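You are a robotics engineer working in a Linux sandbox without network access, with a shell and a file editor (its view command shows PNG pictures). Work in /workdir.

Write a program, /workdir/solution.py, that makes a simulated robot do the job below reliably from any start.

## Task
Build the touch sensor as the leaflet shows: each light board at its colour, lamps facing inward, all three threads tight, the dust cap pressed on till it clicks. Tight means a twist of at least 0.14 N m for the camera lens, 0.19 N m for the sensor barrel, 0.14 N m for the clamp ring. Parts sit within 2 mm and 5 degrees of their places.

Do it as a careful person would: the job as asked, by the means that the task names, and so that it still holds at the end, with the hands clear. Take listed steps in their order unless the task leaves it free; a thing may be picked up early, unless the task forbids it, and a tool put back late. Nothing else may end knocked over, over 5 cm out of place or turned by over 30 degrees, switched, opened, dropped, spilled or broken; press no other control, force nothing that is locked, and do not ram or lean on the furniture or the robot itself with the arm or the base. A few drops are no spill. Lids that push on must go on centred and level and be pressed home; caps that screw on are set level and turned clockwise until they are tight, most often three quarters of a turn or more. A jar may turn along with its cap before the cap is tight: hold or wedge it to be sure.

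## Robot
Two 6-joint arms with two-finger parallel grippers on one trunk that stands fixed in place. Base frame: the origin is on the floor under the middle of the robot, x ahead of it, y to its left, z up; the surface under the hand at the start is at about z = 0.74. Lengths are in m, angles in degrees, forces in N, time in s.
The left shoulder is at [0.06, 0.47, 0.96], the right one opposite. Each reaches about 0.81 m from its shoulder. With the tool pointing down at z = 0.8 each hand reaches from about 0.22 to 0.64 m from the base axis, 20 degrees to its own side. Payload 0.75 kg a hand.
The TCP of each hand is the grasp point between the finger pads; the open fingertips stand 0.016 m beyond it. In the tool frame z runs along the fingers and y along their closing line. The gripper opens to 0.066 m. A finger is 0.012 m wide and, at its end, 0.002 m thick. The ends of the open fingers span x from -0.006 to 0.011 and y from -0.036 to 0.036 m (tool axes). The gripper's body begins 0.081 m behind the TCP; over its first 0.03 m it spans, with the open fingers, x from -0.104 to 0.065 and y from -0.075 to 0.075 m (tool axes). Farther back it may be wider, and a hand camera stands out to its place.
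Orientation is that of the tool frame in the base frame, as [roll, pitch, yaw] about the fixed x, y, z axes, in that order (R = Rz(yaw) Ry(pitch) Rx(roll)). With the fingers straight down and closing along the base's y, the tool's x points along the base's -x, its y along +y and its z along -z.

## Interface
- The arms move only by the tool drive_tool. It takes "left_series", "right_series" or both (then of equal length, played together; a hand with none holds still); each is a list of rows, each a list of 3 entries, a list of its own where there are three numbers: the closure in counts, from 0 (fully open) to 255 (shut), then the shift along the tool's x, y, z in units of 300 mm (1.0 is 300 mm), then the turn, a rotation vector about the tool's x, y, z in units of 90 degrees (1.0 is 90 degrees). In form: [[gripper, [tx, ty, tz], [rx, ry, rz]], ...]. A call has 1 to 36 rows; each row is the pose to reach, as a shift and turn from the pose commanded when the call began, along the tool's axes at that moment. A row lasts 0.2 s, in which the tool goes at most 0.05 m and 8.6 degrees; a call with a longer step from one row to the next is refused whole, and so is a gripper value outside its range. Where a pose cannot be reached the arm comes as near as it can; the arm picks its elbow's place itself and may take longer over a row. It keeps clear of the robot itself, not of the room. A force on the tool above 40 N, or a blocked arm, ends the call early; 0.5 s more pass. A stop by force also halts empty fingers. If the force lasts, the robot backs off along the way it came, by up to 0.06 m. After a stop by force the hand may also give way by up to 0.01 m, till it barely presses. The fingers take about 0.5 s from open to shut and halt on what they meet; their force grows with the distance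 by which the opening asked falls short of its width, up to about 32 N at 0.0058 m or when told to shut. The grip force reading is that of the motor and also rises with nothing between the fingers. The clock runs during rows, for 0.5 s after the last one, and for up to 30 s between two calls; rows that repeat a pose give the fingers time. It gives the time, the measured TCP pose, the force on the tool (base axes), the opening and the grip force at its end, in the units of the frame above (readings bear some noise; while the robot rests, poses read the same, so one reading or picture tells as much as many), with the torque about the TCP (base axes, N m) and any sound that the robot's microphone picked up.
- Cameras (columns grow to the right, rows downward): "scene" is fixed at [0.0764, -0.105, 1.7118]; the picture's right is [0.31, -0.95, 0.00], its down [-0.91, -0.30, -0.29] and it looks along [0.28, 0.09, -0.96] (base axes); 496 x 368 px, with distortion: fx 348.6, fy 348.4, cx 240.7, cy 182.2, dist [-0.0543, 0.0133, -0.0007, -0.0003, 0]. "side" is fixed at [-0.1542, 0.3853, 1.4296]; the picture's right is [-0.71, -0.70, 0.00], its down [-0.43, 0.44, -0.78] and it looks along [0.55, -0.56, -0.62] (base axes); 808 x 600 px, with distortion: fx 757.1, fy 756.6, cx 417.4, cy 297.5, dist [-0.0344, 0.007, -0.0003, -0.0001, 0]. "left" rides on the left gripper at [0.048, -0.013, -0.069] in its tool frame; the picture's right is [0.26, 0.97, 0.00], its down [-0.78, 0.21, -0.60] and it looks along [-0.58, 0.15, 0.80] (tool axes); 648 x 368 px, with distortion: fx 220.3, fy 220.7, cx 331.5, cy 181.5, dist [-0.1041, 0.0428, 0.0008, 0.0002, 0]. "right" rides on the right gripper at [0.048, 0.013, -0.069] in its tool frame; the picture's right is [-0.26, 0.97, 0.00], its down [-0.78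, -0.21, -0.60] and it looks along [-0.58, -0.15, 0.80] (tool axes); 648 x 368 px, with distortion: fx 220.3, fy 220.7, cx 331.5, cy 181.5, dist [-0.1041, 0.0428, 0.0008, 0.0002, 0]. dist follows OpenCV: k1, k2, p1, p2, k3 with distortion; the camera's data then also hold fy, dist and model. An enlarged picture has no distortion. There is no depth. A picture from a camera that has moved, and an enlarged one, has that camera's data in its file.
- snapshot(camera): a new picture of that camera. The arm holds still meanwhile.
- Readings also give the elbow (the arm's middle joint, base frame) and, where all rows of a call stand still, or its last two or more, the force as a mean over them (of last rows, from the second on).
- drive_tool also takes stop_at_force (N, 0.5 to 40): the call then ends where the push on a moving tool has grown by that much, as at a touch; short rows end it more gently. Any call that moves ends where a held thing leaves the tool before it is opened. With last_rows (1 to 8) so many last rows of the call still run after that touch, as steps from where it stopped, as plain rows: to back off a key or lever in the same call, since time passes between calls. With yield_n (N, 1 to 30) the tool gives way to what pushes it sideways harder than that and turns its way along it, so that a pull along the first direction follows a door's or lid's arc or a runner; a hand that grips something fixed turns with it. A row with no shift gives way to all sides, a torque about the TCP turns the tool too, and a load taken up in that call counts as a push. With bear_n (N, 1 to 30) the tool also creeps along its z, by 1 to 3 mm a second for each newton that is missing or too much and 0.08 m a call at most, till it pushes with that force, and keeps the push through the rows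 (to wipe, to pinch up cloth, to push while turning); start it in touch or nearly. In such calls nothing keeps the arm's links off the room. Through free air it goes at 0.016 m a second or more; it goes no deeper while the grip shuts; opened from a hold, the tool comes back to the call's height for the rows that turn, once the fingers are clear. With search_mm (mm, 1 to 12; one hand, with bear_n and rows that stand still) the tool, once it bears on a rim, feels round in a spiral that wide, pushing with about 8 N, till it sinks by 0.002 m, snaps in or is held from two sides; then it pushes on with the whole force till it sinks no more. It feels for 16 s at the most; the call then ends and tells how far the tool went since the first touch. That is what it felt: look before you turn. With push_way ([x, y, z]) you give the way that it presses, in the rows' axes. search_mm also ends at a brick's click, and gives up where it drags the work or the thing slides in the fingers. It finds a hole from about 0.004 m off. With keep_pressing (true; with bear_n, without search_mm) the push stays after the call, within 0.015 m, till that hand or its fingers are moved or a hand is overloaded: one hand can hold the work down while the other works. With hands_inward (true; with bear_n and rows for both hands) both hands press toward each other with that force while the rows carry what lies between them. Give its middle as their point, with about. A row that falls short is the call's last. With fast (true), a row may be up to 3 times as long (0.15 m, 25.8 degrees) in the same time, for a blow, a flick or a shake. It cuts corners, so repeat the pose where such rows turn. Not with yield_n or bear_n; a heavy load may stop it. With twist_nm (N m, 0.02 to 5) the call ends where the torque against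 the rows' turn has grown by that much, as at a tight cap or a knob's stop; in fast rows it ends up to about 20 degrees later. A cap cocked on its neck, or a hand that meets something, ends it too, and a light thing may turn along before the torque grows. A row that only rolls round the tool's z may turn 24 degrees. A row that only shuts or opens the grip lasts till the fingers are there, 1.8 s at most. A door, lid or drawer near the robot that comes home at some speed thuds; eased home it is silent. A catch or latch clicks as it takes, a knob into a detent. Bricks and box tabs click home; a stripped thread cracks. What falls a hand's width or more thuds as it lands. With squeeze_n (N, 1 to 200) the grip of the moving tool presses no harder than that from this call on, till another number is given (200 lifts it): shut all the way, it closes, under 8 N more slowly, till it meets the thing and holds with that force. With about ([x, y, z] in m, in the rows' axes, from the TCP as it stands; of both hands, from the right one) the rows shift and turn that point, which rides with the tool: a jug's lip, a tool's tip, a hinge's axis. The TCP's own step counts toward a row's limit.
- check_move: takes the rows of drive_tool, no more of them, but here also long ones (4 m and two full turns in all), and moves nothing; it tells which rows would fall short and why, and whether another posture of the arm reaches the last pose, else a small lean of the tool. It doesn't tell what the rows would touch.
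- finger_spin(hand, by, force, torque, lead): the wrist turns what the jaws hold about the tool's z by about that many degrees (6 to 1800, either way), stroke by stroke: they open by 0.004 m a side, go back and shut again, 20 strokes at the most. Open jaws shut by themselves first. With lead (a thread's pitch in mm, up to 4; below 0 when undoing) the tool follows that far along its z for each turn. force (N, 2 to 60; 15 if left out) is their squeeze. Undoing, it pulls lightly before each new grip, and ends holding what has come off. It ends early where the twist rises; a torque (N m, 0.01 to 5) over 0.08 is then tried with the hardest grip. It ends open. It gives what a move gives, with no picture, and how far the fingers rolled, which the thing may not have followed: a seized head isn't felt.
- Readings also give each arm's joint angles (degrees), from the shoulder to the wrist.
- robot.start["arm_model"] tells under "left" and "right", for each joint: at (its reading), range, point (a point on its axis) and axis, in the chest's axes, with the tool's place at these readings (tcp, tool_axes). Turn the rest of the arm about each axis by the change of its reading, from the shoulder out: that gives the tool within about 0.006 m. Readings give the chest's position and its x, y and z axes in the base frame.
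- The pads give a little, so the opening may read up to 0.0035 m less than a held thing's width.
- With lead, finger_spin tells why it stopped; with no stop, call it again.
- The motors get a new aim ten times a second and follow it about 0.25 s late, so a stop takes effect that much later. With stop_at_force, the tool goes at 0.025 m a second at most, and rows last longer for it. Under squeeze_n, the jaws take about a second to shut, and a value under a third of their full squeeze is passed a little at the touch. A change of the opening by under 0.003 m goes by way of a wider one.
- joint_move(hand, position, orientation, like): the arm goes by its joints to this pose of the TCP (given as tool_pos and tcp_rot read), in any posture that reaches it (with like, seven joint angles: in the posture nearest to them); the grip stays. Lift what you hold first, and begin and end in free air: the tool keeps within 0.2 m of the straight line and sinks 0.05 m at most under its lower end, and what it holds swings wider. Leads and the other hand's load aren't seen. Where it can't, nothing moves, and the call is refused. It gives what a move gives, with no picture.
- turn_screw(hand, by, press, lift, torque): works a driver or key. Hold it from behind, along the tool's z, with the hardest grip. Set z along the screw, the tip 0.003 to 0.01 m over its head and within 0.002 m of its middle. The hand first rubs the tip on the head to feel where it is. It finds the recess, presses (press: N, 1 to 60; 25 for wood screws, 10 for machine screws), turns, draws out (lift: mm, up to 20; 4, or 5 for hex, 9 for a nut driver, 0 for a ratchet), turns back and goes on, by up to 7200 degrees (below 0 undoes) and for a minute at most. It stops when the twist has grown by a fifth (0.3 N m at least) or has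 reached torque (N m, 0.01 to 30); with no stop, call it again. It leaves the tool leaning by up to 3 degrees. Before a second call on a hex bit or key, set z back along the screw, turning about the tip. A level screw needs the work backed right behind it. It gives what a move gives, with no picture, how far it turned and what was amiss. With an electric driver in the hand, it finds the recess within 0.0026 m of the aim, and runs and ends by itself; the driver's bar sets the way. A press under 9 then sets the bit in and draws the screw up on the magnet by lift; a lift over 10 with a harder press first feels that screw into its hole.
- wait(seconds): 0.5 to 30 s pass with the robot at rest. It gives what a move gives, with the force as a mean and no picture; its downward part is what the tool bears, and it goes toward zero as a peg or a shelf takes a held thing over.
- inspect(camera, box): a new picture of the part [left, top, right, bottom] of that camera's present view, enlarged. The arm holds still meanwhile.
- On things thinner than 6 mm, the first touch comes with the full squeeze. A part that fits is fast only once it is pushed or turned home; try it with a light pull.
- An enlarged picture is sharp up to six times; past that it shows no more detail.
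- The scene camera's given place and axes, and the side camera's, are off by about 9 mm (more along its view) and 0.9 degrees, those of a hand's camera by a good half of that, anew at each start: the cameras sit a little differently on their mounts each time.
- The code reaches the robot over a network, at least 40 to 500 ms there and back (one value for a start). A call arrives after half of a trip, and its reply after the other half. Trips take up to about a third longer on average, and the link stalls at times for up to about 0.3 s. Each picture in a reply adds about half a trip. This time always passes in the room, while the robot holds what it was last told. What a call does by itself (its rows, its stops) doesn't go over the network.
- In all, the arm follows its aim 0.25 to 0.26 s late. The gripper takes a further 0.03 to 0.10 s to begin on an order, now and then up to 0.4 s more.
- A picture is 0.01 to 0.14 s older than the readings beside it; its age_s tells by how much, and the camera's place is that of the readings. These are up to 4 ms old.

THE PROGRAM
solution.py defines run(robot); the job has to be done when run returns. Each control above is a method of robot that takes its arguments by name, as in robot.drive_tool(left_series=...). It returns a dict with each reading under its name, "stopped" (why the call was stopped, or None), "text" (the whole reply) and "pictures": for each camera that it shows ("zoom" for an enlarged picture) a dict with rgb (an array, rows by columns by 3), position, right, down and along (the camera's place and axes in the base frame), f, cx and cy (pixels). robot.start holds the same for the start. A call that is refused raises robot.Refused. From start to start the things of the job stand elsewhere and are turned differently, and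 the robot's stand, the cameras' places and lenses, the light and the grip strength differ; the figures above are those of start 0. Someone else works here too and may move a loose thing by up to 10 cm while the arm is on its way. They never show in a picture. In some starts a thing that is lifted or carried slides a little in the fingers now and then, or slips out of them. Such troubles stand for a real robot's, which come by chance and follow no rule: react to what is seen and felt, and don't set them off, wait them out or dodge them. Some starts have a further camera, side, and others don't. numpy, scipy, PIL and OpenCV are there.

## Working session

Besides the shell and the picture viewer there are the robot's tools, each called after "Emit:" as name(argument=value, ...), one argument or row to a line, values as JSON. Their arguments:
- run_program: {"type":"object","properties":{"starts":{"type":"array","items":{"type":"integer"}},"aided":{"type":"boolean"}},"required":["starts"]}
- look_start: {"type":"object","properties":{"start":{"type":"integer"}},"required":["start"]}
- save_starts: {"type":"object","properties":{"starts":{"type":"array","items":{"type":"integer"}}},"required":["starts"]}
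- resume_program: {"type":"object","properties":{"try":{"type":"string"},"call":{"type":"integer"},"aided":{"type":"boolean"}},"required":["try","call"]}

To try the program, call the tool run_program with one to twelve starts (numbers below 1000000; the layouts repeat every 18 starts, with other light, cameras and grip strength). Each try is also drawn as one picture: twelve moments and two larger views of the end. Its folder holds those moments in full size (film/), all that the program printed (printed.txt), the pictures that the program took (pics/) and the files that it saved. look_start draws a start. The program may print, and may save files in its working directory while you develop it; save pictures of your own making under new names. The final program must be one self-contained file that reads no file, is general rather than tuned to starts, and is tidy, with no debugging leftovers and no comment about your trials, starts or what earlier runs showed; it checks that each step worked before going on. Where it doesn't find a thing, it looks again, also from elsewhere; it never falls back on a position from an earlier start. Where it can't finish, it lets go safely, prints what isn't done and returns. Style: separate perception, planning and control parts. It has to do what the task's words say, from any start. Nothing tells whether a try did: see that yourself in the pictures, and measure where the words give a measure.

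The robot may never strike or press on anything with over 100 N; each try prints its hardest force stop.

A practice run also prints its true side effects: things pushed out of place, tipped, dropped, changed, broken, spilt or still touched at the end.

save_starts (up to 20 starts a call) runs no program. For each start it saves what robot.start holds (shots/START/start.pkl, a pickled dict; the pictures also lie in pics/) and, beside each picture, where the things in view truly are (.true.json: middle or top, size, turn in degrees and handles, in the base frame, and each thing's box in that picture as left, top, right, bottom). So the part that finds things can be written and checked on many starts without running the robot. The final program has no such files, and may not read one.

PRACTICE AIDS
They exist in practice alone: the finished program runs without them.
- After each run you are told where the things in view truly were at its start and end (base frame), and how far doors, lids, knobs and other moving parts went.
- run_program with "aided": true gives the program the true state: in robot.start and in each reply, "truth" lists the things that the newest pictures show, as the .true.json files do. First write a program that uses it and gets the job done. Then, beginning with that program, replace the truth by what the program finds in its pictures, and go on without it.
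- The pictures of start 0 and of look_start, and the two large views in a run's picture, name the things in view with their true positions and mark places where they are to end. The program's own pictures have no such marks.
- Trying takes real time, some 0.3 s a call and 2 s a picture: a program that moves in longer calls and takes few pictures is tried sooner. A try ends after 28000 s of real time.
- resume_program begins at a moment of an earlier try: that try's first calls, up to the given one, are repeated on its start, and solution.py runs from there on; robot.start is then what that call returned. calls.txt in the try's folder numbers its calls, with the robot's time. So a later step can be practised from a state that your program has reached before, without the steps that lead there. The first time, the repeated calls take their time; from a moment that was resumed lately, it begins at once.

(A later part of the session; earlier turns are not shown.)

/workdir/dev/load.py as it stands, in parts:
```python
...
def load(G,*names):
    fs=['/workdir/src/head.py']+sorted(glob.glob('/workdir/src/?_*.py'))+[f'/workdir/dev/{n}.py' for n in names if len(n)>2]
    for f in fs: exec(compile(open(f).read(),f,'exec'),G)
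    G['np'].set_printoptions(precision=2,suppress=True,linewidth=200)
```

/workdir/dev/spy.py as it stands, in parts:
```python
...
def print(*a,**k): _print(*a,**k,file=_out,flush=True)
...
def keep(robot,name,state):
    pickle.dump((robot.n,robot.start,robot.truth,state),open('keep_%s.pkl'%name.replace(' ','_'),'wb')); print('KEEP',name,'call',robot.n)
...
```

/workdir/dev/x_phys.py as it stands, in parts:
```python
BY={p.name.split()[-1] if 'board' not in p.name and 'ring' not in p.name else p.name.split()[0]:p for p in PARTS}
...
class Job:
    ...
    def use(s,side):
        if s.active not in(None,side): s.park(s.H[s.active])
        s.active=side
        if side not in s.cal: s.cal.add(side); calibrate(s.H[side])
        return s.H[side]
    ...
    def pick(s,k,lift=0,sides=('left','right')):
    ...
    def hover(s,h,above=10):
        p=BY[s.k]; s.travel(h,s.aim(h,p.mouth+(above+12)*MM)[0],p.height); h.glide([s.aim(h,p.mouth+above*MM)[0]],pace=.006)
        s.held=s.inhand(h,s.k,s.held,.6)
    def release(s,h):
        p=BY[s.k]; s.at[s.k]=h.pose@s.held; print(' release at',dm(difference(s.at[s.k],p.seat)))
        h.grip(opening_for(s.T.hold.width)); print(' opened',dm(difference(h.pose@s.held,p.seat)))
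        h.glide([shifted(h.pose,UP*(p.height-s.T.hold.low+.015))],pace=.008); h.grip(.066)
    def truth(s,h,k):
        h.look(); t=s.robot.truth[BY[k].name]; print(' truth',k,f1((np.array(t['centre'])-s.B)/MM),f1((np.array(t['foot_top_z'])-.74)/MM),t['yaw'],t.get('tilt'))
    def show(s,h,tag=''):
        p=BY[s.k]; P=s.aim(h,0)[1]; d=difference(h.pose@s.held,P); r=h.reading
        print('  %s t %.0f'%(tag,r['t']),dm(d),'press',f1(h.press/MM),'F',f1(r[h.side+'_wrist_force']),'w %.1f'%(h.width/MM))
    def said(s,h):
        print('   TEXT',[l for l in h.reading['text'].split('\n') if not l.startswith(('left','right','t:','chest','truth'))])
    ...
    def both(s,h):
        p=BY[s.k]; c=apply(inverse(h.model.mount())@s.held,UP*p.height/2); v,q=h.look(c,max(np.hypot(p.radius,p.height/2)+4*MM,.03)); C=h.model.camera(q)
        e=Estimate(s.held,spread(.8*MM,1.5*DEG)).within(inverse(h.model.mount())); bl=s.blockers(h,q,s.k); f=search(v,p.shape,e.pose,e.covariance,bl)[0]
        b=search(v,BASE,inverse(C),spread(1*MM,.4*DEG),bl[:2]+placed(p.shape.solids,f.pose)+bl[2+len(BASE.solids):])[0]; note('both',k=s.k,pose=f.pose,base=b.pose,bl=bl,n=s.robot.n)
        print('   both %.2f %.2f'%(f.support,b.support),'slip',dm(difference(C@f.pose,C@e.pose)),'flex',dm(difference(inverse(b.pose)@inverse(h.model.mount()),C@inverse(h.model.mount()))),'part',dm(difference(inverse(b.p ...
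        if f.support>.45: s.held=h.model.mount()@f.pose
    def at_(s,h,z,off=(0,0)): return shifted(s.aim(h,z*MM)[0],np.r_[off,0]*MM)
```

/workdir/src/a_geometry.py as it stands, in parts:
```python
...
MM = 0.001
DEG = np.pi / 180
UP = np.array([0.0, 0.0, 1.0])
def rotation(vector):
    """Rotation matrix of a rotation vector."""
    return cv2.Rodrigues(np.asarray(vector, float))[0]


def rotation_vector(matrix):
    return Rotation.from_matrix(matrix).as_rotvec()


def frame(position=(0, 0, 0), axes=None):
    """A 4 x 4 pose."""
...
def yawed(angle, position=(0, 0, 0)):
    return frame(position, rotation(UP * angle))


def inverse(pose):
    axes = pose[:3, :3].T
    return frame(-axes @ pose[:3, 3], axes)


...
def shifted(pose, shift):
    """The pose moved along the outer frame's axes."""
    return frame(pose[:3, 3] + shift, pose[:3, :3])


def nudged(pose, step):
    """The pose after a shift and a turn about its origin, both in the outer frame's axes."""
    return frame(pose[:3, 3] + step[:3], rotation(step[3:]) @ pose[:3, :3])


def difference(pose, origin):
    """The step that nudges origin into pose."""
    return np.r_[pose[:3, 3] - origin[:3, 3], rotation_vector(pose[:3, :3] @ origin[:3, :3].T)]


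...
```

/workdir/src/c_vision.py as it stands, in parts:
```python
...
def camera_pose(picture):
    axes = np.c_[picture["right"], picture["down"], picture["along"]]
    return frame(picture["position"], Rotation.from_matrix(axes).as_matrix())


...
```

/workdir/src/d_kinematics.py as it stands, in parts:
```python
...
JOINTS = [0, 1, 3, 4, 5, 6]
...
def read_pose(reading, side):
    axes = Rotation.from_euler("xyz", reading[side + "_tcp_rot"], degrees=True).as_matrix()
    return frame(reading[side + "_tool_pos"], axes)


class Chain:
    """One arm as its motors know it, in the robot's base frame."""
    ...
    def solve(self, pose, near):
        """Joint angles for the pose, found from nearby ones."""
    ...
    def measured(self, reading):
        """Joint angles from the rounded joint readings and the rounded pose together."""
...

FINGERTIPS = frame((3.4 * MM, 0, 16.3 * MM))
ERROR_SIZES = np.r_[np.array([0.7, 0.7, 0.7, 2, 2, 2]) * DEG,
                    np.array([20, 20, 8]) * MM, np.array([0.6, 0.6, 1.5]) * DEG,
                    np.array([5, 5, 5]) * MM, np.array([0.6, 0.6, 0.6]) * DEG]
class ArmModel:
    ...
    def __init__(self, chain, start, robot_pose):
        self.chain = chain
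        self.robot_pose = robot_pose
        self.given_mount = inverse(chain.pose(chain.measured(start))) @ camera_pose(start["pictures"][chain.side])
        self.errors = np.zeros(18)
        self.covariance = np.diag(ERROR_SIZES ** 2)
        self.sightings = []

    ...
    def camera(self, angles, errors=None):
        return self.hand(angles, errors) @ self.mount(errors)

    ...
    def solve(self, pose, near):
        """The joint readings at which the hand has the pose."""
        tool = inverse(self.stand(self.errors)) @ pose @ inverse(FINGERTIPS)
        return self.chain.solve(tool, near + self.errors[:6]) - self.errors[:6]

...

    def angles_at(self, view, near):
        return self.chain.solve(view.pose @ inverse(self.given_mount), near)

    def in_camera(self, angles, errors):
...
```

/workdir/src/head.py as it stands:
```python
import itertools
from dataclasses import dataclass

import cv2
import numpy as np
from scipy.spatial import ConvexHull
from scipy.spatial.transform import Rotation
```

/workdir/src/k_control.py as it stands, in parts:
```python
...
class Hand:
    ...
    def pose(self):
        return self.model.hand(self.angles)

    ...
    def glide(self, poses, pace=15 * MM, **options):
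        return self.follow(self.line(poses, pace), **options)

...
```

```bash
cd /workdir; cat src/k_control.py
```

```text
# ======================================================================
# Control
# ======================================================================
FULL_OPENING = 0.066
ROW_SHIFT, ROW_TURN, MOST_ROWS = 0.048, 8.3 * DEG, 36
JOINT_PACE = np.array([4, 4, 7, 8, 7, 9]) * DEG


def eased(count):
    """Shares of a way that begin and end slowly."""
    share = np.arange(1, count + 1) / count
    return share ** 2 * (3 - 2 * share)


class Play:
    """The band in which each soft joint may rest, as its angle less its order.

    A joint that moves forward sits at the low edge and one that moves back at the high edge.
    """

    def __init__(self, chain):
        self.chain = chain
        self.learnt = np.zeros((2, 6))

    def edges(self, angles):
        tool = self.chain.pose(angles)
        reach = norm((tool[:3, 3] - WRIST_LENGTH * tool[:3, 2] - self.chain.shoulder)[:2])
        usual = np.array([[-0.18, -0.38 + 1.2 * reach, -0.15, -0.12, -0.1, -0.2],
                          [0.2, 0.28 + 5.1 * reach, 0.8, 0.12, 0.3, 0.2]]) * DEG
        return usual + self.learnt

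    def learn(self, angles, lag, moved, rate):
        """Shift the edges toward what the joints showed after they had moved by so much."""
        low, high = self.edges(angles)
        width = high - low
        clear = np.abs(moved) > 0.08 * DEG + 0.04 * width
        to_low = np.where((clear & (moved > 0)) | (lag < low), lag - low, 0)
        to_high = np.where((clear & (moved < 0)) | (lag > high), lag - high, 0)
        self.learnt += rate * np.array([to_low + 0.7 * to_high, to_high + 0.7 * to_low])
        narrowing = self.learnt[0] - self.learnt[1]
        usual = width + narrowing
        excess = narrowing - np.clip(narrowing, -0.3 * usual, 0.3 * usual)
        self.learnt += np.array([-excess, excess]) / 2

    def response(self, angles, lag, changes):
        """How far the joints would move for each row of changes of their orders."""
        low, high = self.edges(angles)
        forward, back = np.maximum(lag - low, 0), np.maximum(high - lag, 0)
        beyond = np.maximum(changes - forward, 0) + np.minimum(changes + back, 0)
        return beyond + 0.06 * (changes - beyond + (low + high) / 2 - lag)


class Hand:
    """Moves one arm's hand to poses in the frame of the sensor's base."""

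    def __init__(self, robot, side):
        self.robot = robot
        self.side = side
        self.chain = Chain(robot.start, side)
        self.play = Play(self.chain)
        self.model = None
        self.closure = 0
        self.aim = read_pose(robot.start, side)
        self.take(robot.start)

    def take(self, reading):
        self.reading = reading
        self.angles = self.chain.measured(reading)
        self.width = reading[self.side + "_grip_width"]

    @property
    def pose(self):
        return self.model.hand(self.angles)

    @property
    def orders(self):
        return self.chain.solve(self.aim, self.angles)

    @property
    def lag(self):
        return self.angles - self.orders

    @property
    def press(self):
        """How far the orders lie beyond what the joints' play explains, as a shift of the hand."""
        lag = self.lag
        excess = np.clip(lag, *self.play.edges(self.angles)) - lag
        return self.model.robot_pose[:3, :3] @ self.chain.motion(self.angles)[1][:3] @ excess

    def swing(self, tool):
        """Go by the joints to a pose of the tool in the robot's frame."""
        turn = Rotation.from_matrix(tool[:3, :3]).as_euler("xyz", degrees=True)
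        self.take(self.robot.joint_move(hand=self.side, position=tool[:3, 3].tolist(), orientation=turn.tolist()))
        self.aim = tool

    def send(self, aims, **options):
        """Order these poses of the tool, one a row; gives the reason if the arm was stopped."""
        rows = []
        for a, b in zip([self.aim] + aims, aims):
            step = difference(b, a)
            count = int(max(norm(step[:3]) / ROW_SHIFT, norm(step[3:]) / ROW_TURN)) + 1
            rows += [nudged(a, step * (i + 1) / count) for i in range(count)]
        for first in range(0, len(rows), MOST_ROWS):
            steps = [inverse(self.aim) @ aim for aim in rows[first:first + MOST_ROWS]]
            series = [[self.closure, (step[:3, 3] / 0.3).tolist(), (rotation_vector(step[:3, :3]) / (90 * DEG)).tolist()]
                      for step in steps]
            reading = self.robot.drive_tool(**{self.side + "_series": series}, **options)
            self.take(reading)
            self.aim = rows[first:first + MOST_ROWS][-1]
            if reading["stopped"]:
                self.aim = read_pose(reading, self.side)
                return reading["stopped"]
        return None

    def follow(self, path, **options):
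        """Go through these joint angles, ordering each joint ahead by its play."""
        before, lag, aims = self.angles, self.lag, []
        for angles in path:
            low, high = self.play.edges(angles)
            step = angles - before
            wanted = lag + (np.where(step > 0, low, high) - lag) * np.minimum(np.abs(step) / (0.06 * DEG), 1)
            if not aims:
                aims.append(self.chain.pose(before - wanted))
            aims.append(self.chain.pose(angles - wanted))
            before, lag = angles, wanted
        moved = path[-1] - (path[-3] if len(path) > 2 else self.angles)
        stopped = self.send(aims, **options)
        if not stopped and np.abs(self.angles - path[-1]).max() < 1.2 * DEG:
            self.play.learn(self.angles, self.lag, moved, 0.12)
        return stopped

    def line(self, poses, pace):
        """Joint angles along straight lines through the poses, at most the pace a row, easing in and out."""
        corners = [self.pose] + list(poses)
        steps = [difference(b, a) for a, b in zip(corners, poses)]
        ends = np.cumsum([0] + [max(norm(step[:3]), norm(step[3:]) * WRIST_LENGTH, 1e-6) for step in steps])
        path, angles = [], self.angles
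        for way in ends[-1] * eased(int(1.5 * ends[-1] / pace) + 2):
            i = min(np.searchsorted(ends, way) - 1, len(steps) - 1)
            angles = self.model.solve(nudged(corners[i], steps[i] * (way - ends[i]) / (ends[i + 1] - ends[i])), angles)
            path.append(angles)
        return path

    def glide(self, poses, pace=15 * MM, **options):
        return self.follow(self.line(poses, pace), **options)

    def sweep(self, postures):
        """Go by the joints through these postures."""
        corners = np.array([self.angles, *postures])
        ends = np.cumsum([0, *(np.abs(np.diff(corners, axis=0)) / JOINT_PACE).max(axis=1) + 1e-6])
        ways = ends[-1] * eased(int(1.5 * ends[-1]) + 2)
        return self.follow(list(np.transpose([np.interp(ways, ends, joint) for joint in corners.T])))

    def slide(self, shifts, pace, **options):
        """Shift the orders through these points, keeping the ordered axes as they are."""
        corners = np.vstack([np.zeros(3), shifts]) @ self.model.stand(self.model.errors)[:3, :3]
        ends = np.cumsum([0, *np.linalg.norm(np.diff(corners, axis=0), axis=1) + 1e-9])
        ways = np.linspace(0, ends[-1], int(ends[-1] / pace) + 2)[1:]
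        points = np.transpose([np.interp(ways, ends, axis) for axis in corners.T])
        return self.send([shifted(self.aim, point) for point in points], **options)

    def slant(self, goal, sideways):
        """A way down, per unit of height, on which waist, shoulder, elbow and wrist all keep turning."""
        tool, jacobian = self.chain.motion(self.model.solve(goal, self.angles))
        wrist = jacobian[:3, :3] + np.cross(jacobian[3:, :3].T, -WRIST_LENGTH * tool[:3, 2]).T
        way = wrist[:, 1:] @ (np.array([1, 2]) / np.sign(wrist[2, 1:]))
        return -way / way[2] + sideways * unit(wrist[:, 0])

    def funnel(self, goal, point, sideways=0.15, heights=(24, 17, 8, 3)):
        """Bring a point of the hand exactly onto a slanted line that ends where the goal has it."""
        way, target = self.slant(goal, sideways), apply(goal, point)
        self.glide([shifted(goal, -way * (heights[0] + 8) * MM), shifted(goal, -way * heights[0] * MM)], pace=8 * MM)
        for i, height in enumerate(heights[1:]):
            step = target - way * height * MM - apply(self.pose, point)
            self.slide([way * (heights[0] - height) * MM if i == 0 else step], 2.5 * MM)
            miss = apply(self.pose, point) - target
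            print('   funnel', f1(miss[2]/MM), np.round((miss + way * miss[2])[:2] / MM, 2), f1(difference(self.pose, goal)[3:] / DEG))
        return way

    def grip(self, width, **options):
        self.closure = int(round(255 * (1 - np.clip(width / FULL_OPENING, 0, 1))))
        return self.send([self.aim], **options)

    def look(self, centre=None, radius=None):
        """An enlarged picture of a ball, given in the camera's frame; gives it and the joint angles."""
        view = enlarged(self.robot, self.side, centre, radius)
        self.angles = self.model.angles_at(view, self.angles)
        return view, self.angles
```

```bash
cd /workdir; cat dev/b.sh dev/build.py dev/spy.py dev/x_w.py dev/x_cal.py dev/x_phys.py dev/x_1.py dev/load.py dev/over.py dev/mont.py
```

```text
#!/bin/bash
# b.sh WHICH modules...
cd /workdir; echo "WHICH='$1'" > dev/x_w.py; shift; python3 dev/build.py spy x_w x_cal x_phys "$@"
import sys,glob
src=[open('/workdir/src/head.py').read()]+[open(f).read() for f in sorted(glob.glob('/workdir/src/?_*.py'))]
out=''
for s in src: out+=('\n\n' if s.startswith('# ==') else '')+s
for n in sys.argv[1:]: out+='\n\n'+open(f'/workdir/dev/{n}.py').read()
open('/workdir/solution.py','w').write(out); compile(out,'s','exec'); print(len(out.splitlines()),'lines')
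import pickle,time,traceback
np.set_printoptions(precision=2,suppress=True,linewidth=200)
LOG=[]
_out=open('out.txt','w'); _print=print
def print(*a,**k): _print(*a,**k,file=_out,flush=True)
def note(tag,**k): LOG.append(dict(tag=tag,**k))
def keep(robot,name,state):
    pickle.dump((robot.n,robot.start,robot.truth,state),open('keep_%s.pkl'%name.replace(' ','_'),'wb')); print('KEEP',name,'call',robot.n)
SPY=[]
def _spy(): return SPY[0]
def restore(robot,path):
    n,start,truth,state=pickle.load(open(path,'rb')); now=robot.start; robot.n=n; robot.start=start; robot.truth=truth; LOG[0]['r']=start; return state
import copyreg,sys,types
class Spy:
    def __reduce__(s): return (_spy,())
    def __init__(s,robot): s.robot=robot; s.start=robot.start; s.Refused=robot.Refused; s.n=0; s.truth={t['name']:t for t in robot.start.get('truth',[])}
    def __getattr__(s,name):
        f=getattr(s.robot,name)
        def call(**k):
            r=f(**k); s.n+=1
            for t in r.get('truth',[]): s.truth[t['name']]=t
            note('call',name=name,args=k,n=s.n,r={a:b for a,b in r.items() if a not in('pictures',)},pics=r.get('pictures',{}))
            return r
        return call
def spied(robot,go):
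    s=Spy(robot); SPY.append(s); _m=sys.modules[__name__]=types.ModuleType(__name__); _m.__dict__.update(globals()); note('start',r=robot.start); t=time.time()
    try: go(s)
    except Exception: print(traceback.format_exc()); _print(traceback.format_exc()[-600:])
    finally: pickle.dump(LOG,open('log.pkl','wb')); _print('real %.0f s, cpu %.0f s'%(time.time()-t,time.process_time()))
WHICH='024_start8'
def run(robot): spied(robot,go)
def setup(robot,sides=('left','right')):
    B=np.array(robot.truth['blue light board']['centre'])+[.107,-.15,0]; B[2]=.74
    H={}
    for side,s in(('left',1),('right',-1)):
        h=H[side]=Hand(robot,side); h.model=ArmModel(h.chain,robot.start,inverse(frame(B))); h.swing(frame((.30,.60*s,1.02),leaning(20*DEG*s,0)))
    return B,H
def fit_base(h):
    e=h.model.expected(h.angles,Estimate(np.eye(4),np.zeros((6,6))))
    v,q=h.look(e.position,.06+2*e.doubt); e=h.model.expected(q,Estimate(np.eye(4),spread(.4*MM,.2*DEG)))
    bl=placed(finger_shape(h.width).solids,inverse(h.model.mount()))
    f=search(v,BASE,e.pose,e.covariance,bl)[0]; f=refine(v,BASE,f.pose,spread(.01,3*DEG),bl,(3,2))
    d=difference(f.pose,e.pose); print(h.side,'base %.2f'%f.support,d[:3]/MM,d[3:]/DEG)
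    if f.support>.6: h.model.learn(q,f)
def fit_fingers(h):
    e=h.model.expected(None,Estimate(np.eye(4),spread(.5*MM,.3*DEG))); v,q=h.look(e.position,.05)
    sh=finger_shape(h.width); f=search(v,sh,e.pose,e.covariance)[0]; f=refine(v,sh,f.pose,spread(.003,1*DEG),(),(3,2))
    d=difference(f.pose,e.pose); print(h.side,'fingers %.2f'%f.support,d[:3]/MM,d[3:]/DEG,np.sqrt(np.diag(f.covariance))/([MM]*3+[DEG]*3))
    if f.support>.5: h.model.learn(None,f)
def viewpose(h,target,da,lean,height,off=0):
    az=heading(target-h.model.shoulder)+da*DEG; R=leaning(az,lean*DEG)
    C=frame(axes=R)@h.model.mount(); el=np.arctan2(-C[2,2],norm(C[:2,2]))+off*DEG
    P=target-level(az)*(height+C[2,3]-target[2])/np.tan(el)-C[:3,3]; P[2]=height
    for i in range(50):
        w=P-.216*R[:,2]-h.model.shoulder
        if norm(w)<.585: break
        P-=.003*level(heading(w))
    return frame(P,R)
def calibrate(h):
    s=1 if h.side=='left' else -1; T=np.array([0,0,.015])
    M=viewpose(h,T,0,10,.14); h.swing(inverse(h.model.robot_pose)@M@inverse(FINGERTIPS))
    for da,lean,z,off in((0,10,.12,0),(-55,8,.08,10),(-45,30,.07,15),(0,35,.07,20),(50,28,.07,15),(60,5,.08,0),(0,-10,.09,-5),(10,18,.06,20)):
        h.glide([viewpose(h,T,da,lean,z,off)]); fit_base(h)
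    for w in(.04,.02): h.grip(w); fit_fingers(h)
    h.grip(.066)
    print(h.side,h.model.errors/np.r_[[DEG]*6,[MM]*3,[DEG]*3,[MM]*3,[DEG]*3])
def park(h):
    s=1 if h.side=='left' else -1
    h.glide([shifted(h.pose,[0,0,max(0,.15-h.pose[2,3])])]); h.swing(frame((.30,.60*s,1.02),leaning(20*DEG*s,0)))
BY={p.name.split()[-1] if 'board' not in p.name and 'ring' not in p.name else p.name.split()[0]:p for p in PARTS}
def f1(a): return np.array2string(np.asarray(a),precision=1,separator=' ')
def dm(d): return f1(np.asarray(d)[:3]/MM)+f1(np.asarray(d)[3:]/DEG)
class Job:
    def __init__(s,robot):
        s.robot=robot; s.B,s.H=setup(robot); s.at={}; s.cal=set(); s.active=None
        for k,p in BY.items():
            t=robot.truth.get(p.name)
            if t is None: print('no truth',k); continue
            s.at[k]=yawed(t['yaw']*DEG if p.sides==4 else 0,np.r_[(np.array(t['centre'])-s.B)[:2]+[.001,0],t['foot_top_z'][0]-.74])
    def obstacles(s,but=None):
        return BASE_BLOCKS+[Block(frame((-.107,.15,0)),(.02,.068),0,.017),Block(frame((.074,.255,0)),(0,0),.04,.072),Block(frame((.25,0,0)),(.09,.3),0,.08),Block(frame((.28,0,0)),(.08,.3),0,.26)]+[b for k,v in s.at.items() if k!=but for b in BY[k].blocks(v)]
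    def use(s,side):
        if s.active not in(None,side): s.park(s.H[s.active])
        s.active=side
        if side not in s.cal: s.cal.add(side); calibrate(s.H[side])
        return s.H[side]
    def park(s,h):
        sg=1 if h.side=='left' else -1
        s.travel(h,h.model.robot_pose@frame((.30,.60*sg,1.02),leaning(20*DEG*sg,0))@FINGERTIPS); s.active=None
    def travel(s,h,goal,hanging=0):
        ends=Reach(h.model,s.obstacles()).route(h.pose,goal,h.width,hanging)
        st=h.sweep([ends[1],ends[2],h.model.solve(goal,ends[3])]); print(' travel',st,dm(difference(h.pose,goal)),f1(h.angles/DEG))
    def blockers(s,h,q,but=None):
        C=inverse(h.model.camera(q)); bl=placed(finger_shape(h.width).solids,inverse(h.model.mount()))
        bl+=placed(BASE.solids,C)+placed(RACK.solids,C@frame((-.106,.15,0)))
        for k,v in s.at.items():
            if k!=but and norm(v[:3,3]-h.pose[:3,3])<.12: bl+=placed(BY[k].shape.solids,C@v)
        return bl
    def locate(s,h,k,sig=2.5):
        p=BY[k]; est=Estimate(s.at[k],spread(np.array([sig,sig,.8])*MM,np.array([.4,.4,3])*DEG*(1 if p.sides!=1 else np.array([4,8,1]))))
        c=apply(inverse(h.model.camera(h.angles))@est.pose,UP*p.height/2); v,q=h.look(c,np.hypot(p.radius,p.height/2)+3*sig*MM)
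        e=h.model.expected(q,est); bl=s.blockers(h,q,k); f=search(v,p.shape,e.pose,e.covariance,bl)[0]; W=h.model.camera(q)@f.pose
        note('fit',k=k,pose=f.pose,bl=bl,n=s.robot.n,kind='world')
        print(' locate',k,'%.2f'%f.support,f.count,dm(difference(W,s.at[k])),'at',dm(difference(W,np.eye(4))))
        if f.support>.45: s.at[k]=W
        return f.support
    def inhand(s,h,k,held,sig=1):
        p=BY[k]; est=Estimate(held,spread(np.array([1.2,.4,1.2])*MM*sig,np.array([1.5,3,1.5])*DEG*sig))
        c=apply(inverse(h.model.mount())@held,UP*p.height/2); v,q=h.look(c,np.hypot(p.radius,p.height/2)+4*MM)
        e=h.model.expected(None,est); bl=s.blockers(h,q,k); f=search(v,p.shape,e.pose,e.covariance,bl)[0]; W=h.model.mount()@f.pose
        note('fit',k=k,pose=f.pose,bl=bl,n=s.robot.n,kind='held')
        print(' inhand',k,'%.2f'%f.support,f.count,dm(difference(W,held)),'sd',dm(np.sqrt(np.diag(f.within(h.model.mount()).covariance))*10),'w %.1f'%(h.width/MM))
        return W if f.support>.4 else held
    def settle(s,h,goal):
        for i in range(3):
            d=difference(goal,h.pose)
            if d[2]>-1.2*MM: break
            h.slide([d[:3]*[.7,.7,1]+UP*.5*MM],2*MM)
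        print(' settle',i,dm(difference(h.pose,goal)))
    def pick(s,k,lift=0,sides=('left','right')):
        p=BY[k]; T=best_transfer({a:Reach(s.H[a].model,s.obstacles(k)) for a in sides},p,s.at[k],shifted(p.seat,UP*lift*MM))
        print('PICK',k,T.side,'lean %.0f cost %.1f'%(np.arcsin(-T.grip[2,0])/DEG,T.cost),T.hold)
        h=s.use(T.side); up=UP*(p.height-T.hold.low+.018); h.closure=0
        s.travel(h,shifted(T.pick,up)); rel=inverse(s.at[k])@T.pick; s.locate(h,k,3.5); s.locate(h,k,1)
        P=s.at[k]; P=yawed(heading(P[:3,0]),P[:3,3]) if p.sides!=1 else P; goal=P@rel
        h.grip(opening_for(T.hold.width)); h.glide([shifted(goal,up*.7),shifted(goal,UP*.003)],pace=.008); s.settle(h,goal)
        held=inverse(h.pose)@P; h.grip(0); r=h.reading; print(' grip %.1f %.1f'%(h.width/MM,r[h.side+'_gripper_force']),dm(difference(inverse(h.pose)@P,held)))
        held=inverse(h.pose)@P; held[1,3]-=apply(held,UP*T.hold.low)[1]
        h.glide([shifted(h.pose,UP*.035)],pace=.008); del s.at[k]
        held=s.inhand(h,k,held); s.T,s.held,s.k,s.rel=T,held,k,rel
        return h
    def aim(s,h,z):
        """hand pose that has the held part upright on its seat's axis with its foot at z"""
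        p=BY[s.k]; want=s.T.place@s.held
        if p.sides: P=min(p.turns(p.seat),key=lambda t:norm(difference(t,want)[3:]))
        else: P=yawed(heading(want[:3,0]),p.seat[:3,3])
        P=P.copy(); P[2,3]=z; return P@inverse(s.held),P
    def hover(s,h,above=10):
        p=BY[s.k]; s.travel(h,s.aim(h,p.mouth+(above+12)*MM)[0],p.height); h.glide([s.aim(h,p.mouth+above*MM)[0]],pace=.006)
        s.held=s.inhand(h,s.k,s.held,.6)
    def release(s,h):
        p=BY[s.k]; s.at[s.k]=h.pose@s.held; print(' release at',dm(difference(s.at[s.k],p.seat)))
        h.grip(opening_for(s.T.hold.width)); print(' opened',dm(difference(h.pose@s.held,p.seat)))
        h.glide([shifted(h.pose,UP*(p.height-s.T.hold.low+.015))],pace=.008); h.grip(.066)
    def truth(s,h,k):
        h.look(); t=s.robot.truth[BY[k].name]; print(' truth',k,f1((np.array(t['centre'])-s.B)/MM),f1((np.array(t['foot_top_z'])-.74)/MM),t['yaw'],t.get('tilt'))
    def show(s,h,tag=''):
        p=BY[s.k]; P=s.aim(h,0)[1]; d=difference(h.pose@s.held,P); r=h.reading
        print('  %s t %.0f'%(tag,r['t']),dm(d),'press',f1(h.press/MM),'F',f1(r[h.side+'_wrist_force']),'w %.1f'%(h.width/MM))
    def said(s,h):
        print('   TEXT',[l for l in h.reading['text'].split('\n') if not l.startswith(('left','right','t:','chest','truth'))])
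    def down(s,h): return (h.pose[:3,:3].T@-UP).tolist()
    def both(s,h):
        p=BY[s.k]; c=apply(inverse(h.model.mount())@s.held,UP*p.height/2); v,q=h.look(c,max(np.hypot(p.radius,p.height/2)+4*MM,.03)); C=h.model.camera(q)
        e=Estimate(s.held,spread(.8*MM,1.5*DEG)).within(inverse(h.model.mount())); bl=s.blockers(h,q,s.k); f=search(v,p.shape,e.pose,e.covariance,bl)[0]
        b=search(v,BASE,inverse(C),spread(1*MM,.4*DEG),bl[:2]+placed(p.shape.solids,f.pose)+bl[2+len(BASE.solids):])[0]; note('both',k=s.k,pose=f.pose,base=b.pose,bl=bl,n=s.robot.n)
        print('   both %.2f %.2f'%(f.support,b.support),'slip',dm(difference(C@f.pose,C@e.pose)),'flex',dm(difference(inverse(b.pose)@inverse(h.model.mount()),C@inverse(h.model.mount()))),'part',dm(difference(inverse(b.pose)@f.pose,s.aim(h,0)[1])))
        if f.support>.45: s.held=h.model.mount()@f.pose
    def at_(s,h,z,off=(0,0)): return shifted(s.aim(h,z*MM)[0],np.r_[off,0]*MM)
def go(robot):
    J=restore(robot,f'/workdir/runs/{WHICH}/keep_cal.pkl')
    h=J.pick('module'); J.hover(h); keep(robot,'mod',J); J.both(h)
    for off in((0,0),(2,0),(-2,0),(0,2),(0,-2),(0,0)):
        h.glide([J.at_(h,35),J.at_(h,29)],pace=.004); h.glide([J.at_(h,21.5)],pace=.001); J.show(h,'down')
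        if (h.pose@J.held)[2,3]<.0235:
            h.glide([J.at_(h,20.5,off)],pace=.001); J.show(h,str(off))
        J.both(h); h.glide([shifted(h.pose,UP*.015)],pace=.004)
import glob,pickle,sys,time
from mont import mont
def load(G,*names):
    fs=['/workdir/src/head.py']+sorted(glob.glob('/workdir/src/?_*.py'))+[f'/workdir/dev/{n}.py' for n in names if len(n)>2]
    for f in fs: exec(compile(open(f).read(),f,'exec'),G)
    G['np'].set_printoptions(precision=2,suppress=True,linewidth=200)
def draw(v,items,scale=1):
    im=np.ascontiguousarray(v.rgb[...,::-1].clip(0,255).astype(np.uint8)); im=(255*(im/255.)**.7).astype(np.uint8); im=cv2.resize(im,None,fx=scale,fy=scale,interpolation=cv2.INTER_CUBIC)
    for shape,pose,bl,col in items:
        for p in v.pixels(apply(pose,shape.seen_edges(pose,bl)[:,:3])): cv2.circle(im,tuple(int(round(x*16)) for x in (p+.5)*scale-.5),20,col,-1,cv2.LINE_AA,4)
    return im
def loadkeep(path):
    import types; m=types.ModuleType('solution'); m.__dict__.update(globals())
    class U(pickle.Unpickler):
        def find_class(s,mod,name): return (lambda:None) if name=='_spy' else globals()[name] if name in globals() and not mod.startswith(('numpy','scipy')) else super().find_class(mod,name)
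    return U(open(path,'rb')).load()
import sys,cv2,numpy as np
def mont(ims,cols,w=None,out='/workdir/v/a.png',labels=None):
    ims=[cv2.imread(i) if isinstance(i,str) else i for i in ims]
    w=w or ims[0].shape[1]; h=int(ims[0].shape[0]*w/ims[0].shape[1])
    ims=[cv2.resize(i,(w,h),interpolation=cv2.INTER_AREA if i.shape[1]>w else cv2.INTER_CUBIC) for i in ims]
    if labels:
        for i,l in zip(ims,labels): cv2.putText(i,str(l),(4,16),0,.5,(0,255,255),1)
    while len(ims)%cols: ims.append(np.zeros_like(ims[0]))
    cv2.imwrite(out,np.vstack([np.hstack(ims[i:i+cols]) for i in range(0,len(ims),cols)]))
if __name__=='__main__':
    mont(sys.argv[3:],int(sys.argv[1]),int(sys.argv[2]),labels=[f.split('/')[-1][:-4] for f in sys.argv[3:]])
```

View /workdir/start0/pics/000_side.png

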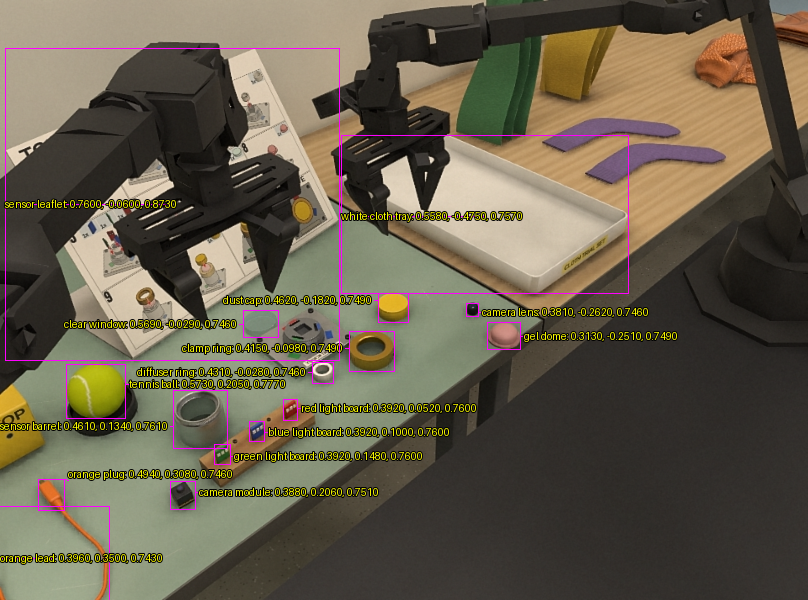

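```bash
cd /workdir; ls runs; ls runs/025_start8 | head -20; cat > /tmp/m.py <<'E'
import sys; sys.path.insert(0,'/workdir/dev')
from load import *
load(globals())
import pickle
for s in range(0,18):
    st=pickle.load(open(f'/workdir/shots/{s}/start.pkl','rb'))
    out=[]
    for side in('left','right'):
        ch=Chain(st,side); m=inverse(read_pose(st,side))@camera_pose(st['pictures'][side]); m2=inverse(ch.pose(ch.measured(st)))@camera_pose(st['pictures'][side])
        out+=[m[:3,3]/MM,rotation_vector(m[:3,:3])/DEG,st['pictures'][side].get('age_s')]
    print(s,*out)
print({k:v for k,v in st['pictures']['left'].items() if k!='rgb'})
E
python3 /tmp/m.py
```

```text
002_start0
003_start0
004_start0
005_start0
005_start1
005_start2
005_start3
005_start4
005_start5
005_start6
005_start7
005_start8
006_start12
006_start13
006_start15
007_start2
007_start4
008_start4
009_start4
010_start4
011_start2
012_start12
012_start2
013_start2
013_start8
014_start2
014_start8
015_start4
016_start4
017_start8
018_start4
019_start8
020_start0
020_start8
021_start8
022_start8
023_start11
023_start2
023_start9
024_start11
024_start8
025_start8
calls.txt
film
film.png
keep_mod.pkl
log.pkl
out.txt
pics
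printed.txt
solution.py
0 [ 48.38 -12.07 -69.39] [-31.16 -23.87  72.44] 0.08 [ 48.68  13.28 -69.5 ] [-25.7  -33.28 100.8 ] 0.098
1 [ 46.98 -12.53 -69.46] [-31.25 -23.92  72.36] 0.024 [ 46.56  12.7  -69.27] [-25.78 -33.33 100.75] 0.024
2 [ 48.59 -12.07 -69.59] [-31.1  -23.96  72.37] 0.047 [ 49.06  13.84 -69.03] [-25.69 -33.32 100.74] 0.023
3 [ 47.58 -13.72 -69.17] [-31.13 -24.02  72.54] 0.037 [ 47.87  10.96 -69.49] [-25.71 -33.39 100.89] 0.043
4 [ 47.2 -12.5 -69. ] [-31.15 -23.94  72.46] 0.038 [ 46.14  13.08 -69.38] [-25.65 -33.39 100.86] 0.05
5 [ 48.48 -12.27 -69.4 ] [-31.19 -23.94  72.46] 0.024 [ 48.66  14.02 -69.34] [-25.64 -33.29 100.78] 0.048
6 [ 48.66 -12.8  -69.55] [-31.08 -24.05  72.38] 0.023 [ 49.4   12.76 -68.93] [-25.69 -33.5  100.74] 0.024
7 [ 48.73 -12.9  -69.31] [-31.17 -24.05  72.32] 0.039 [ 49.18  12.66 -69.31] [-25.7  -33.46 100.74] 0.047
8 [ 48.96 -13.16 -69.3 ] [-31.13 -23.87  72.45] 0.016 [ 49.36  12.46 -69.49] [-25.61 -33.28 100.84] 0.028
9 [ 48.04 -12.1  -69.24] [-31.13 -23.99  72.4 ] 0.034 [ 48.48  13.56 -69.23] [-25.75 -33.37 100.72] 0.034
10 [ 46.96 -11.92 -69.14] [-31.17 -24.01  72.41] 0.034 [ 46.96  13.92 -69.07] [-25.72 -33.42 100.85] 0.038
11 [ 48.18 -13.1  -69.28] [-31.12 -23.93  72.45] 0.093 [ 48.94  12.26 -69.08] [-25.63 -33.4  100.86] 0.101
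12 [ 46.48 -12.78 -69.21] [-31.23 -23.92  72.43] 0.104 [ 46.34  12.56 -69.19] [-25.71 -33.34 100.78] 0.101
13 [ 48.08 -13.58 -69.6 ] [-31.14 -24.04  72.44] 0.03 [ 48.14  10.94 -69.18] [-25.74 -33.44 100.89] 0.051
14 [ 48.18 -13.62 -69.55] [-31.17 -23.96  72.41] 0.092 [ 48.81  11.75 -69.43] [-25.76 -33.34 100.78] 0.098
15 [ 47.88 -11.88 -69.19] [-31.14 -23.81  72.49] 0.02 [ 47.54  14.28 -69.28] [-25.63 -33.21 100.87] 0.023
16 [ 47.38 -12.   -69.37] [-31.07 -24.09  72.33] 0.122 [ 47.04  13.56 -69.3 ] [-25.61 -33.52 100.71] 0.111
17 [ 47.28 -11.8  -69.38] [-31.11 -23.98  72.43] 0.045 [ 46.96  13.7  -69.28] [-25.65 -33.37 100.79] 0.044
{'position': array([0.28, 0.12, 1.08]), 'right': array([-0.26,  0.97,  0.01]), 'down': array([0.78, 0.2 , 0.59]), 'along': array([ 0.57,  0.16, -0.81]), 'f': 220.3, 'cx': 331.5, 'cy': 181.5, 'fy': 220.7, 'dist': array([-0.1 ,  0.04,  0.  ,  0.  ,  0.  ]), 'model': 'radial', 'age_s': 0.045}
```

```bash
cd /workdir; cat > /tmp/m.py <<'E'
import sys; sys.path.insert(0,'/workdir/dev')
from load import *
load(globals())
import pickle
from scipy.optimize import least_squares
for run in ('024_start8','024_start11','014_start2'):
  L=pickle.load(open(f'/workdir/runs/{run}/log.pkl','rb'))
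  st=L[0]['r']
  for side in('left','right'):
    pairs=[(read_pose(st,side),camera_pose(st['pictures'][side]))]; last=None
    for e in L:
        if e['tag']!='call': continue
        if side+'_tool_pos' in e['r']: last=read_pose(e['r'],side)
        if e['name']=='inspect' and e['args']['camera']==side and last is not None: pairs.append((last,camera_pose(e['pics']['zoom']))); last=None
    if len(pairs)<5: continue
    M0=inverse(pairs[0][0])@pairs[0][1]
    def res(x,free):
        T=frame(x[:3]*free,rotation(x[3:6]*free)); M=nudged(M0,x[6:])
        return np.concatenate([difference(c,T@r@M)/np.r_[[MM]*3,[.2*DEG]*3] for r,c in pairs]+[x[:6]*5])
    for free in(0,1):
        o=least_squares(res,np.zeros(12),args=(free,),loss='soft_l1',f_scale=.2); r=o.fun[:-6].reshape(-1,6)
        print(run,side,free,len(pairs),'T',o.x[:3]/MM,o.x[3:6]/DEG,'M',nudged(M0,o.x[6:])[:3,3]/MM,'rms',np.sqrt((r**2).mean(0)),'first',r[0][:3])
E
python3 /tmp/m.py
```

```text
024_start8 left 0 12 T [0. 0. 0.] [0. 0. 0.] M [ 48.25 -13.44 -69.46] rms [0.37 0.39 0.26 0.22 0.24 0.16] first [-0.71  0.28 -0.15]
024_start8 left 1 12 T [-2.05 -0.7   0.62] [0.02 0.08 0.07] M [ 47.89 -12.54 -69.25] rms [0.15 0.11 0.23 0.11 0.14 0.15] first [-0.3   0.12 -0.22]
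024_start8 right 0 11 T [0. 0. 0.] [0. 0. 0.] M [ 48.89  13.66 -69.58] rms [0.61 0.84 0.21 0.36 0.3  0.1 ] first [-0.47 -1.2  -0.07]
024_start8 right 1 11 T [-2.61  0.34  0.21] [ 0.02  0.06 -0.03] M [ 47.76  12.58 -69.59] rms [0.2  0.15 0.1  0.32 0.26 0.11] first [-0.17  0.12 -0.03]
024_start11 left 0 12 T [0. 0. 0.] [0. 0. 0.] M [ 47.96 -13.18 -69.3 ] rms [0.33 0.42 0.13 0.41 0.25 0.28] first [-0.22  0.08 -0.02]
024_start11 left 1 12 T [-1.33 -0.38  0.11] [0.02 0.06 0.03] M [ 47.83 -12.56 -69.51] rms [0.18 0.09 0.14 0.42 0.17 0.28] first [-0.02  0.09 -0.1 ]
024_start11 right 0 11 T [0. 0. 0.] [0. 0. 0.] M [ 48.74  13.09 -69.45] rms [0.42 0.52 0.23 0.17 0.11 0.11] first [-0.2  -0.83 -0.36]
024_start11 right 1 11 T [-1.38 -0.34  0.17] [-0.01  0.02 -0.05] M [ 47.9   12.52 -69.19] rms [0.13 0.09 0.09 0.16 0.09 0.11] first [-0.07  0.07 -0.18]
014_start2 left 0 16 T [0. 0. 0.] [0. 0. 0.] M [ 48.47 -12.94 -69.54] rms [0.47 0.43 0.17 0.13 0.18 0.2 ] first [-0.12  0.87  0.07]
014_start2 left 1 16 T [-0.67 -0.65 -0.74] [-0.04 -0.    0.08] M [ 47.63 -12.55 -70.12] rms [0.16 0.11 0.19 0.08 0.13 0.19] first [-0.06  0.03  0.31]
014_start2 right 0 15 T [0. 0. 0.] [0. 0. 0.] M [ 47.7   13.92 -69.26] rms [1.02 0.86 0.17 0.19 0.15 0.13] first [-1.36 -0.08 -0.21]
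014_start2 right 1 15 T [-1.27  0.5  -0.  ] [-0.02  0.01  0.04] M [ 47.85  12.66 -69.33] rms [0.15 0.12 0.18 0.15 0.14 0.13] first [-0.12  0.06 -0.31]
```

```bash
cd /workdir; cat > /tmp/m.py <<'E'
import sys; sys.path.insert(0,'/workdir/dev')
from load import *
load(globals())
import pickle
from scipy.optimize import least_squares
for run in ('024_start8','024_start11','014_start2','014_start8','023_start9'):
  L=pickle.load(open(f'/workdir/runs/{run}/log.pkl','rb'))
  st=L[0]['r']; print(run,'chest',st['chest position'],{tuple(e['r']['chest position']) for e in L if e['tag']=='call' and 'chest position' in e['r']})
  for side in('left','right'):
    ch=Chain(st,side)
    pairs=[(read_pose(st,side),camera_pose(st['pictures'][side]))]; last=None; D=[]
    for e in L:
        if e['tag']!='call': continue
        if side+'_tool_pos' in e['r']:
            last=read_pose(e['r'],side); D.append(difference(last,ch.pose(np.array(e['r'][side+'_joint angles'])[JOINTS]*DEG)))
        if e['name']=='inspect' and e['args']['camera']==side and last is not None: pairs.append((last,camera_pose(e['pics']['zoom']))); last=None
    if len(pairs)<5: continue
    M0=inverse(pairs[0][0])@pairs[0][1]
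    def res(x):
        T=frame(x[:3]); M=nudged(M0,x[3:])
        return np.concatenate([difference(c,T@r@M)/np.r_[[MM]*3,[.2*DEG]*3] for r,c in pairs]+[x[:3]*5])
    o=least_squares(res,np.zeros(9),loss='soft_l1',f_scale=.2); r=o.fun[:-3].reshape(-1,6); D=np.array(D)
    print('  ',side,len(pairs),'T',o.x[:3]/MM,'M',nudged(M0,o.x[3:])[:3,3]/MM,'rms',np.sqrt((r**2).mean(0))[:3],'read-FK',D.mean(0)[:3]/MM,D.std(0)[:3]/MM)
print(st['arm_model']['left'])
E
python3 /tmp/m.py
```

```text
024_start8 chest [-0.0, 0.0, 0.9601] {(-0.0, 0.0, 0.9601)}
   left 12 T [-0.85 -0.45 -0.01] M [ 47.88 -12.71 -69.39] rms [0.14 0.08 0.21] read-FK [-0.01 -0.02 -0.17] [0.2  0.23 0.27]
   right 11 T [-1.64 -0.32 -0.41] M [ 47.71  12.67 -69.72] rms [0.19 0.14 0.14] read-FK [ 0.08 -0.07 -0.09] [0.27 0.21 0.32]
024_start11 chest [-0.0002, -0.0002, 0.9599] {(-0.0002, -0.0002, 0.9599)}
   left 12 T [-0.49 -0.5  -0.41] M [ 47.76 -12.61 -69.69] rms [0.19 0.09 0.12] read-FK [0.18 0.04 0.04] [0.24 0.25 0.27]
   right 11 T [-0.97 -0.55  0.  ] M [ 47.91  12.64 -69.22] rms [0.13 0.11 0.07] read-FK [ 0.16  0.22 -0.02] [0.27 0.25 0.2 ]
014_start2 chest [-0.0001, -0.0001, 0.96] {(-0.0002, -0.0, 0.96), (-0.0003, -0.0002, 0.96), (0.0, -0.0002, 0.96), (-0.0002, -0.0001, 0.96), (-0.0002, -0.0002, 0.96), (-0.0001, -0.0001, 0.96), (-0.0003, -0.0, 0.96)}
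   left 16 T [-0.71  0.54 -0.68] M [ 47.67 -12.68 -70.01] rms [0.17 0.1  0.18] read-FK [-0.06  0.11  0.07] [0.23 0.23 0.31]
   right 15 T [-1.11  1.12 -0.05] M [ 47.84  12.66 -69.38] rms [0.16 0.13 0.17] read-FK [ 0.13  0.12 -0.06] [0.28 0.24 0.27]
014_start8 chest [-0.0, 0.0, 0.9601] {(-0.0, 0.0, 0.9601), (-0.0001, 0.0, 0.9601)}
   left 16 T [-0.94 -0.49 -0.08] M [ 47.91 -12.71 -69.41] rms [0.21 0.16 0.16] read-FK [ 0.    0.11 -0.14] [0.28 0.26 0.31]
   right 15 T [-1.71 -0.29 -0.26] M [ 47.79  12.62 -69.54] rms [0.23 0.19 0.18] read-FK [ 0.09 -0.01  0.01] [0.27 0.32 0.3 ]
023_start9 chest [-0.0001, 0.0, 0.96] {(-0.0001, 0.0, 0.96)}
   left 47 T [-0.53  0.62 -0.34] M [ 47.72 -12.68 -69.47] rms [0.17 0.2  0.27] read-FK [ 0.09 -0.02 -0.04] [0.21 0.21 0.23]
   right 32 T [-0.66  0.92 -0.21] M [ 47.79  12.58 -69.42] rms [0.21 0.13 0.25] read-FK [ 0.13 -0.08  0.16] [0.19 0.23 0.23]
{'at': [32.71, -4.64, 0.0, 108.93, -0.1, 76.24, 32.59], 'range': [[-175.0, 175.0], [-104.0, 70.0], [0.0, 0.0], [2.0, 178.0], [-175.0, 175.0], [-105.0, 126.0], [-175.0, 175.0]], 'point': [[0.06, 0.47, -0.048], [0.06, 0.47, 0.0], [0.06, 0.47, 0.0], [0.0895, 0.451, 0.3038], [0.2526, 0.3463, 0.2545], [0.3341, 0.2939, 0.2298], [0.3334, 0.2946, 0.1251]], 'axis': [[0.0, 0.0, -1.0], [0.5404, 0.8414, 0.0], [0.0, 0.0, 0.0], [0.5404, 0.8414, 0.0], [-0.8154, 0.5237, 0.2467], [0.5408, 0.8412, 0.0017], [0.0068, -0.0063, 1.0]], 'slides': [False, False, False, False, False, False, False], 'tcp': [0.3328, 0.2952, 0.0301], 'tool_axes': [[-1.0, 0.0018, 0.006], [0.0018, 1.0, 0.0063], [-0.006, 0.0063, -1.0]]}
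```

```bash
cd /workdir; python3 - <<'E'
import re
p='src/d_kinematics.py'; s=open(p).read()
s=s.replace('''        self.given_mount = inverse(chain.pose(chain.measured(start))) @ camera_pose(start["pictures"][chain.side])
''','''        tool, camera = chain.pose(chain.measured(start)), camera_pose(start["pictures"][chain.side])
        self.given_mount = frame(CAMERA_PLACES[chain.side], tool[:3, :3].T @ camera[:3, :3])
        self.camera_offsets = [difference(camera, tool @ self.given_mount)]
''')
s=s.replace('''FINGERTIPS = frame((3.4 * MM, 0, 16.3 * MM))
''','''FINGERTIPS = frame((3.4 * MM, 0, 16.3 * MM))
CAMERA_PLACES = {"left": np.array([47.8, -12.66, -69.5]) * MM, "right": np.array([47.8, 12.66, -69.5]) * MM}
''')
s=s.replace('''    def angles_at(self, view, near):
        return self.chain.solve(view.pose @ inverse(self.given_mount), near)
''','''    def angles_at(self, view, read, just_read):
        """The joint angles at a picture, from the camera's given pose less its offset from the readings."""
        if just_read:
            self.camera_offsets.append(difference(view.pose, self.chain.pose(read) @ self.given_mount))
        offset = np.median(self.camera_offsets[-9:], axis=0)
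        return self.chain.solve(nudged(view.pose, -offset) @ inverse(self.given_mount), read)
''')
open(p,'w').write(s)
p='src/k_control.py'; s=open(p).read()
s=s.replace('''        self.width = reading[self.side + "_grip_width"]
''','''        self.width = reading[self.side + "_grip_width"]
        self.just_read = True
''')
s=s.replace('''        self.angles = self.model.angles_at(view, self.angles)
''','''        self.angles = self.model.angles_at(view, self.angles, self.just_read)
        self.just_read = False
''')
open(p,'w').write(s)
p='dev/x_phys.py'; s=open(p).read()
s+='''    def z(s,h): return (h.pose@s.held)[2,3]/MM
    def insert(s,h,seat=None,mouth=None,tol=1.5):
        p=BY[s.k]; seat=p.seat[2,3]/MM if seat is None else seat; mouth=p.mouth/MM if mouth is None else mouth
        for i in range(4):
            h.glide([s.at_(h,mouth+7),s.at_(h,mouth+2.5)],pace=.003); s.show(h,'above')
            h.glide([s.at_(h,seat-1)],pace=.0012); s.show(h,'down'); s.said(h); s.both(h)
            if s.z(h)<seat+tol: return True
            h.glide([shifted(h.pose,UP*(mouth+10-s.z(h))*MM)],pace=.003)
    def twist(s,h): return h.reading[h.side+'_ft_torque']
    def arc(s,h,a,drop=0,base=None,n=None):
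        P=h.pose if base is None else base; n=n or int(abs(a)/5)+1
        return [shifted(yawed(a*DEG*(i+1)/n)@P,-UP*drop*MM*(i+1)/n) for i in range(n)]
'''
s=s.replace("""        print('   TEXT',[l for l in h.reading['text'].split('\\n') if not l.startswith(('left','right','t:','chest','truth'))])""","""        t=[l for l in h.reading['text'].split('\\n') if not l.startswith(('left','right','t:','chest','truth'))]
        print('   TEXT',t)""")
open(p,'w').write(s)
E
cat > dev/x_1.py <<'E'
def go(robot):
    J=Job(robot); J.use('left'); J.use('right'); keep(robot,'cal',J)
    h=J.pick('module'); J.hover(h); J.both(h)
    if not J.insert(h): return
    J.release(h); J.truth(h,'module')
    h=J.pick('lens'); J.hover(h); J.both(h); keep(robot,'lens',J)
    for z in(44,41,39,37,35,34):
        h.glide([J.at_(h,z)],pace=.001); J.show(h,str(z)); J.said(h)
    J.both(h); J.truth(h,'lens')
E
dev/b.sh none x_1
```

```text
1264 lines
```

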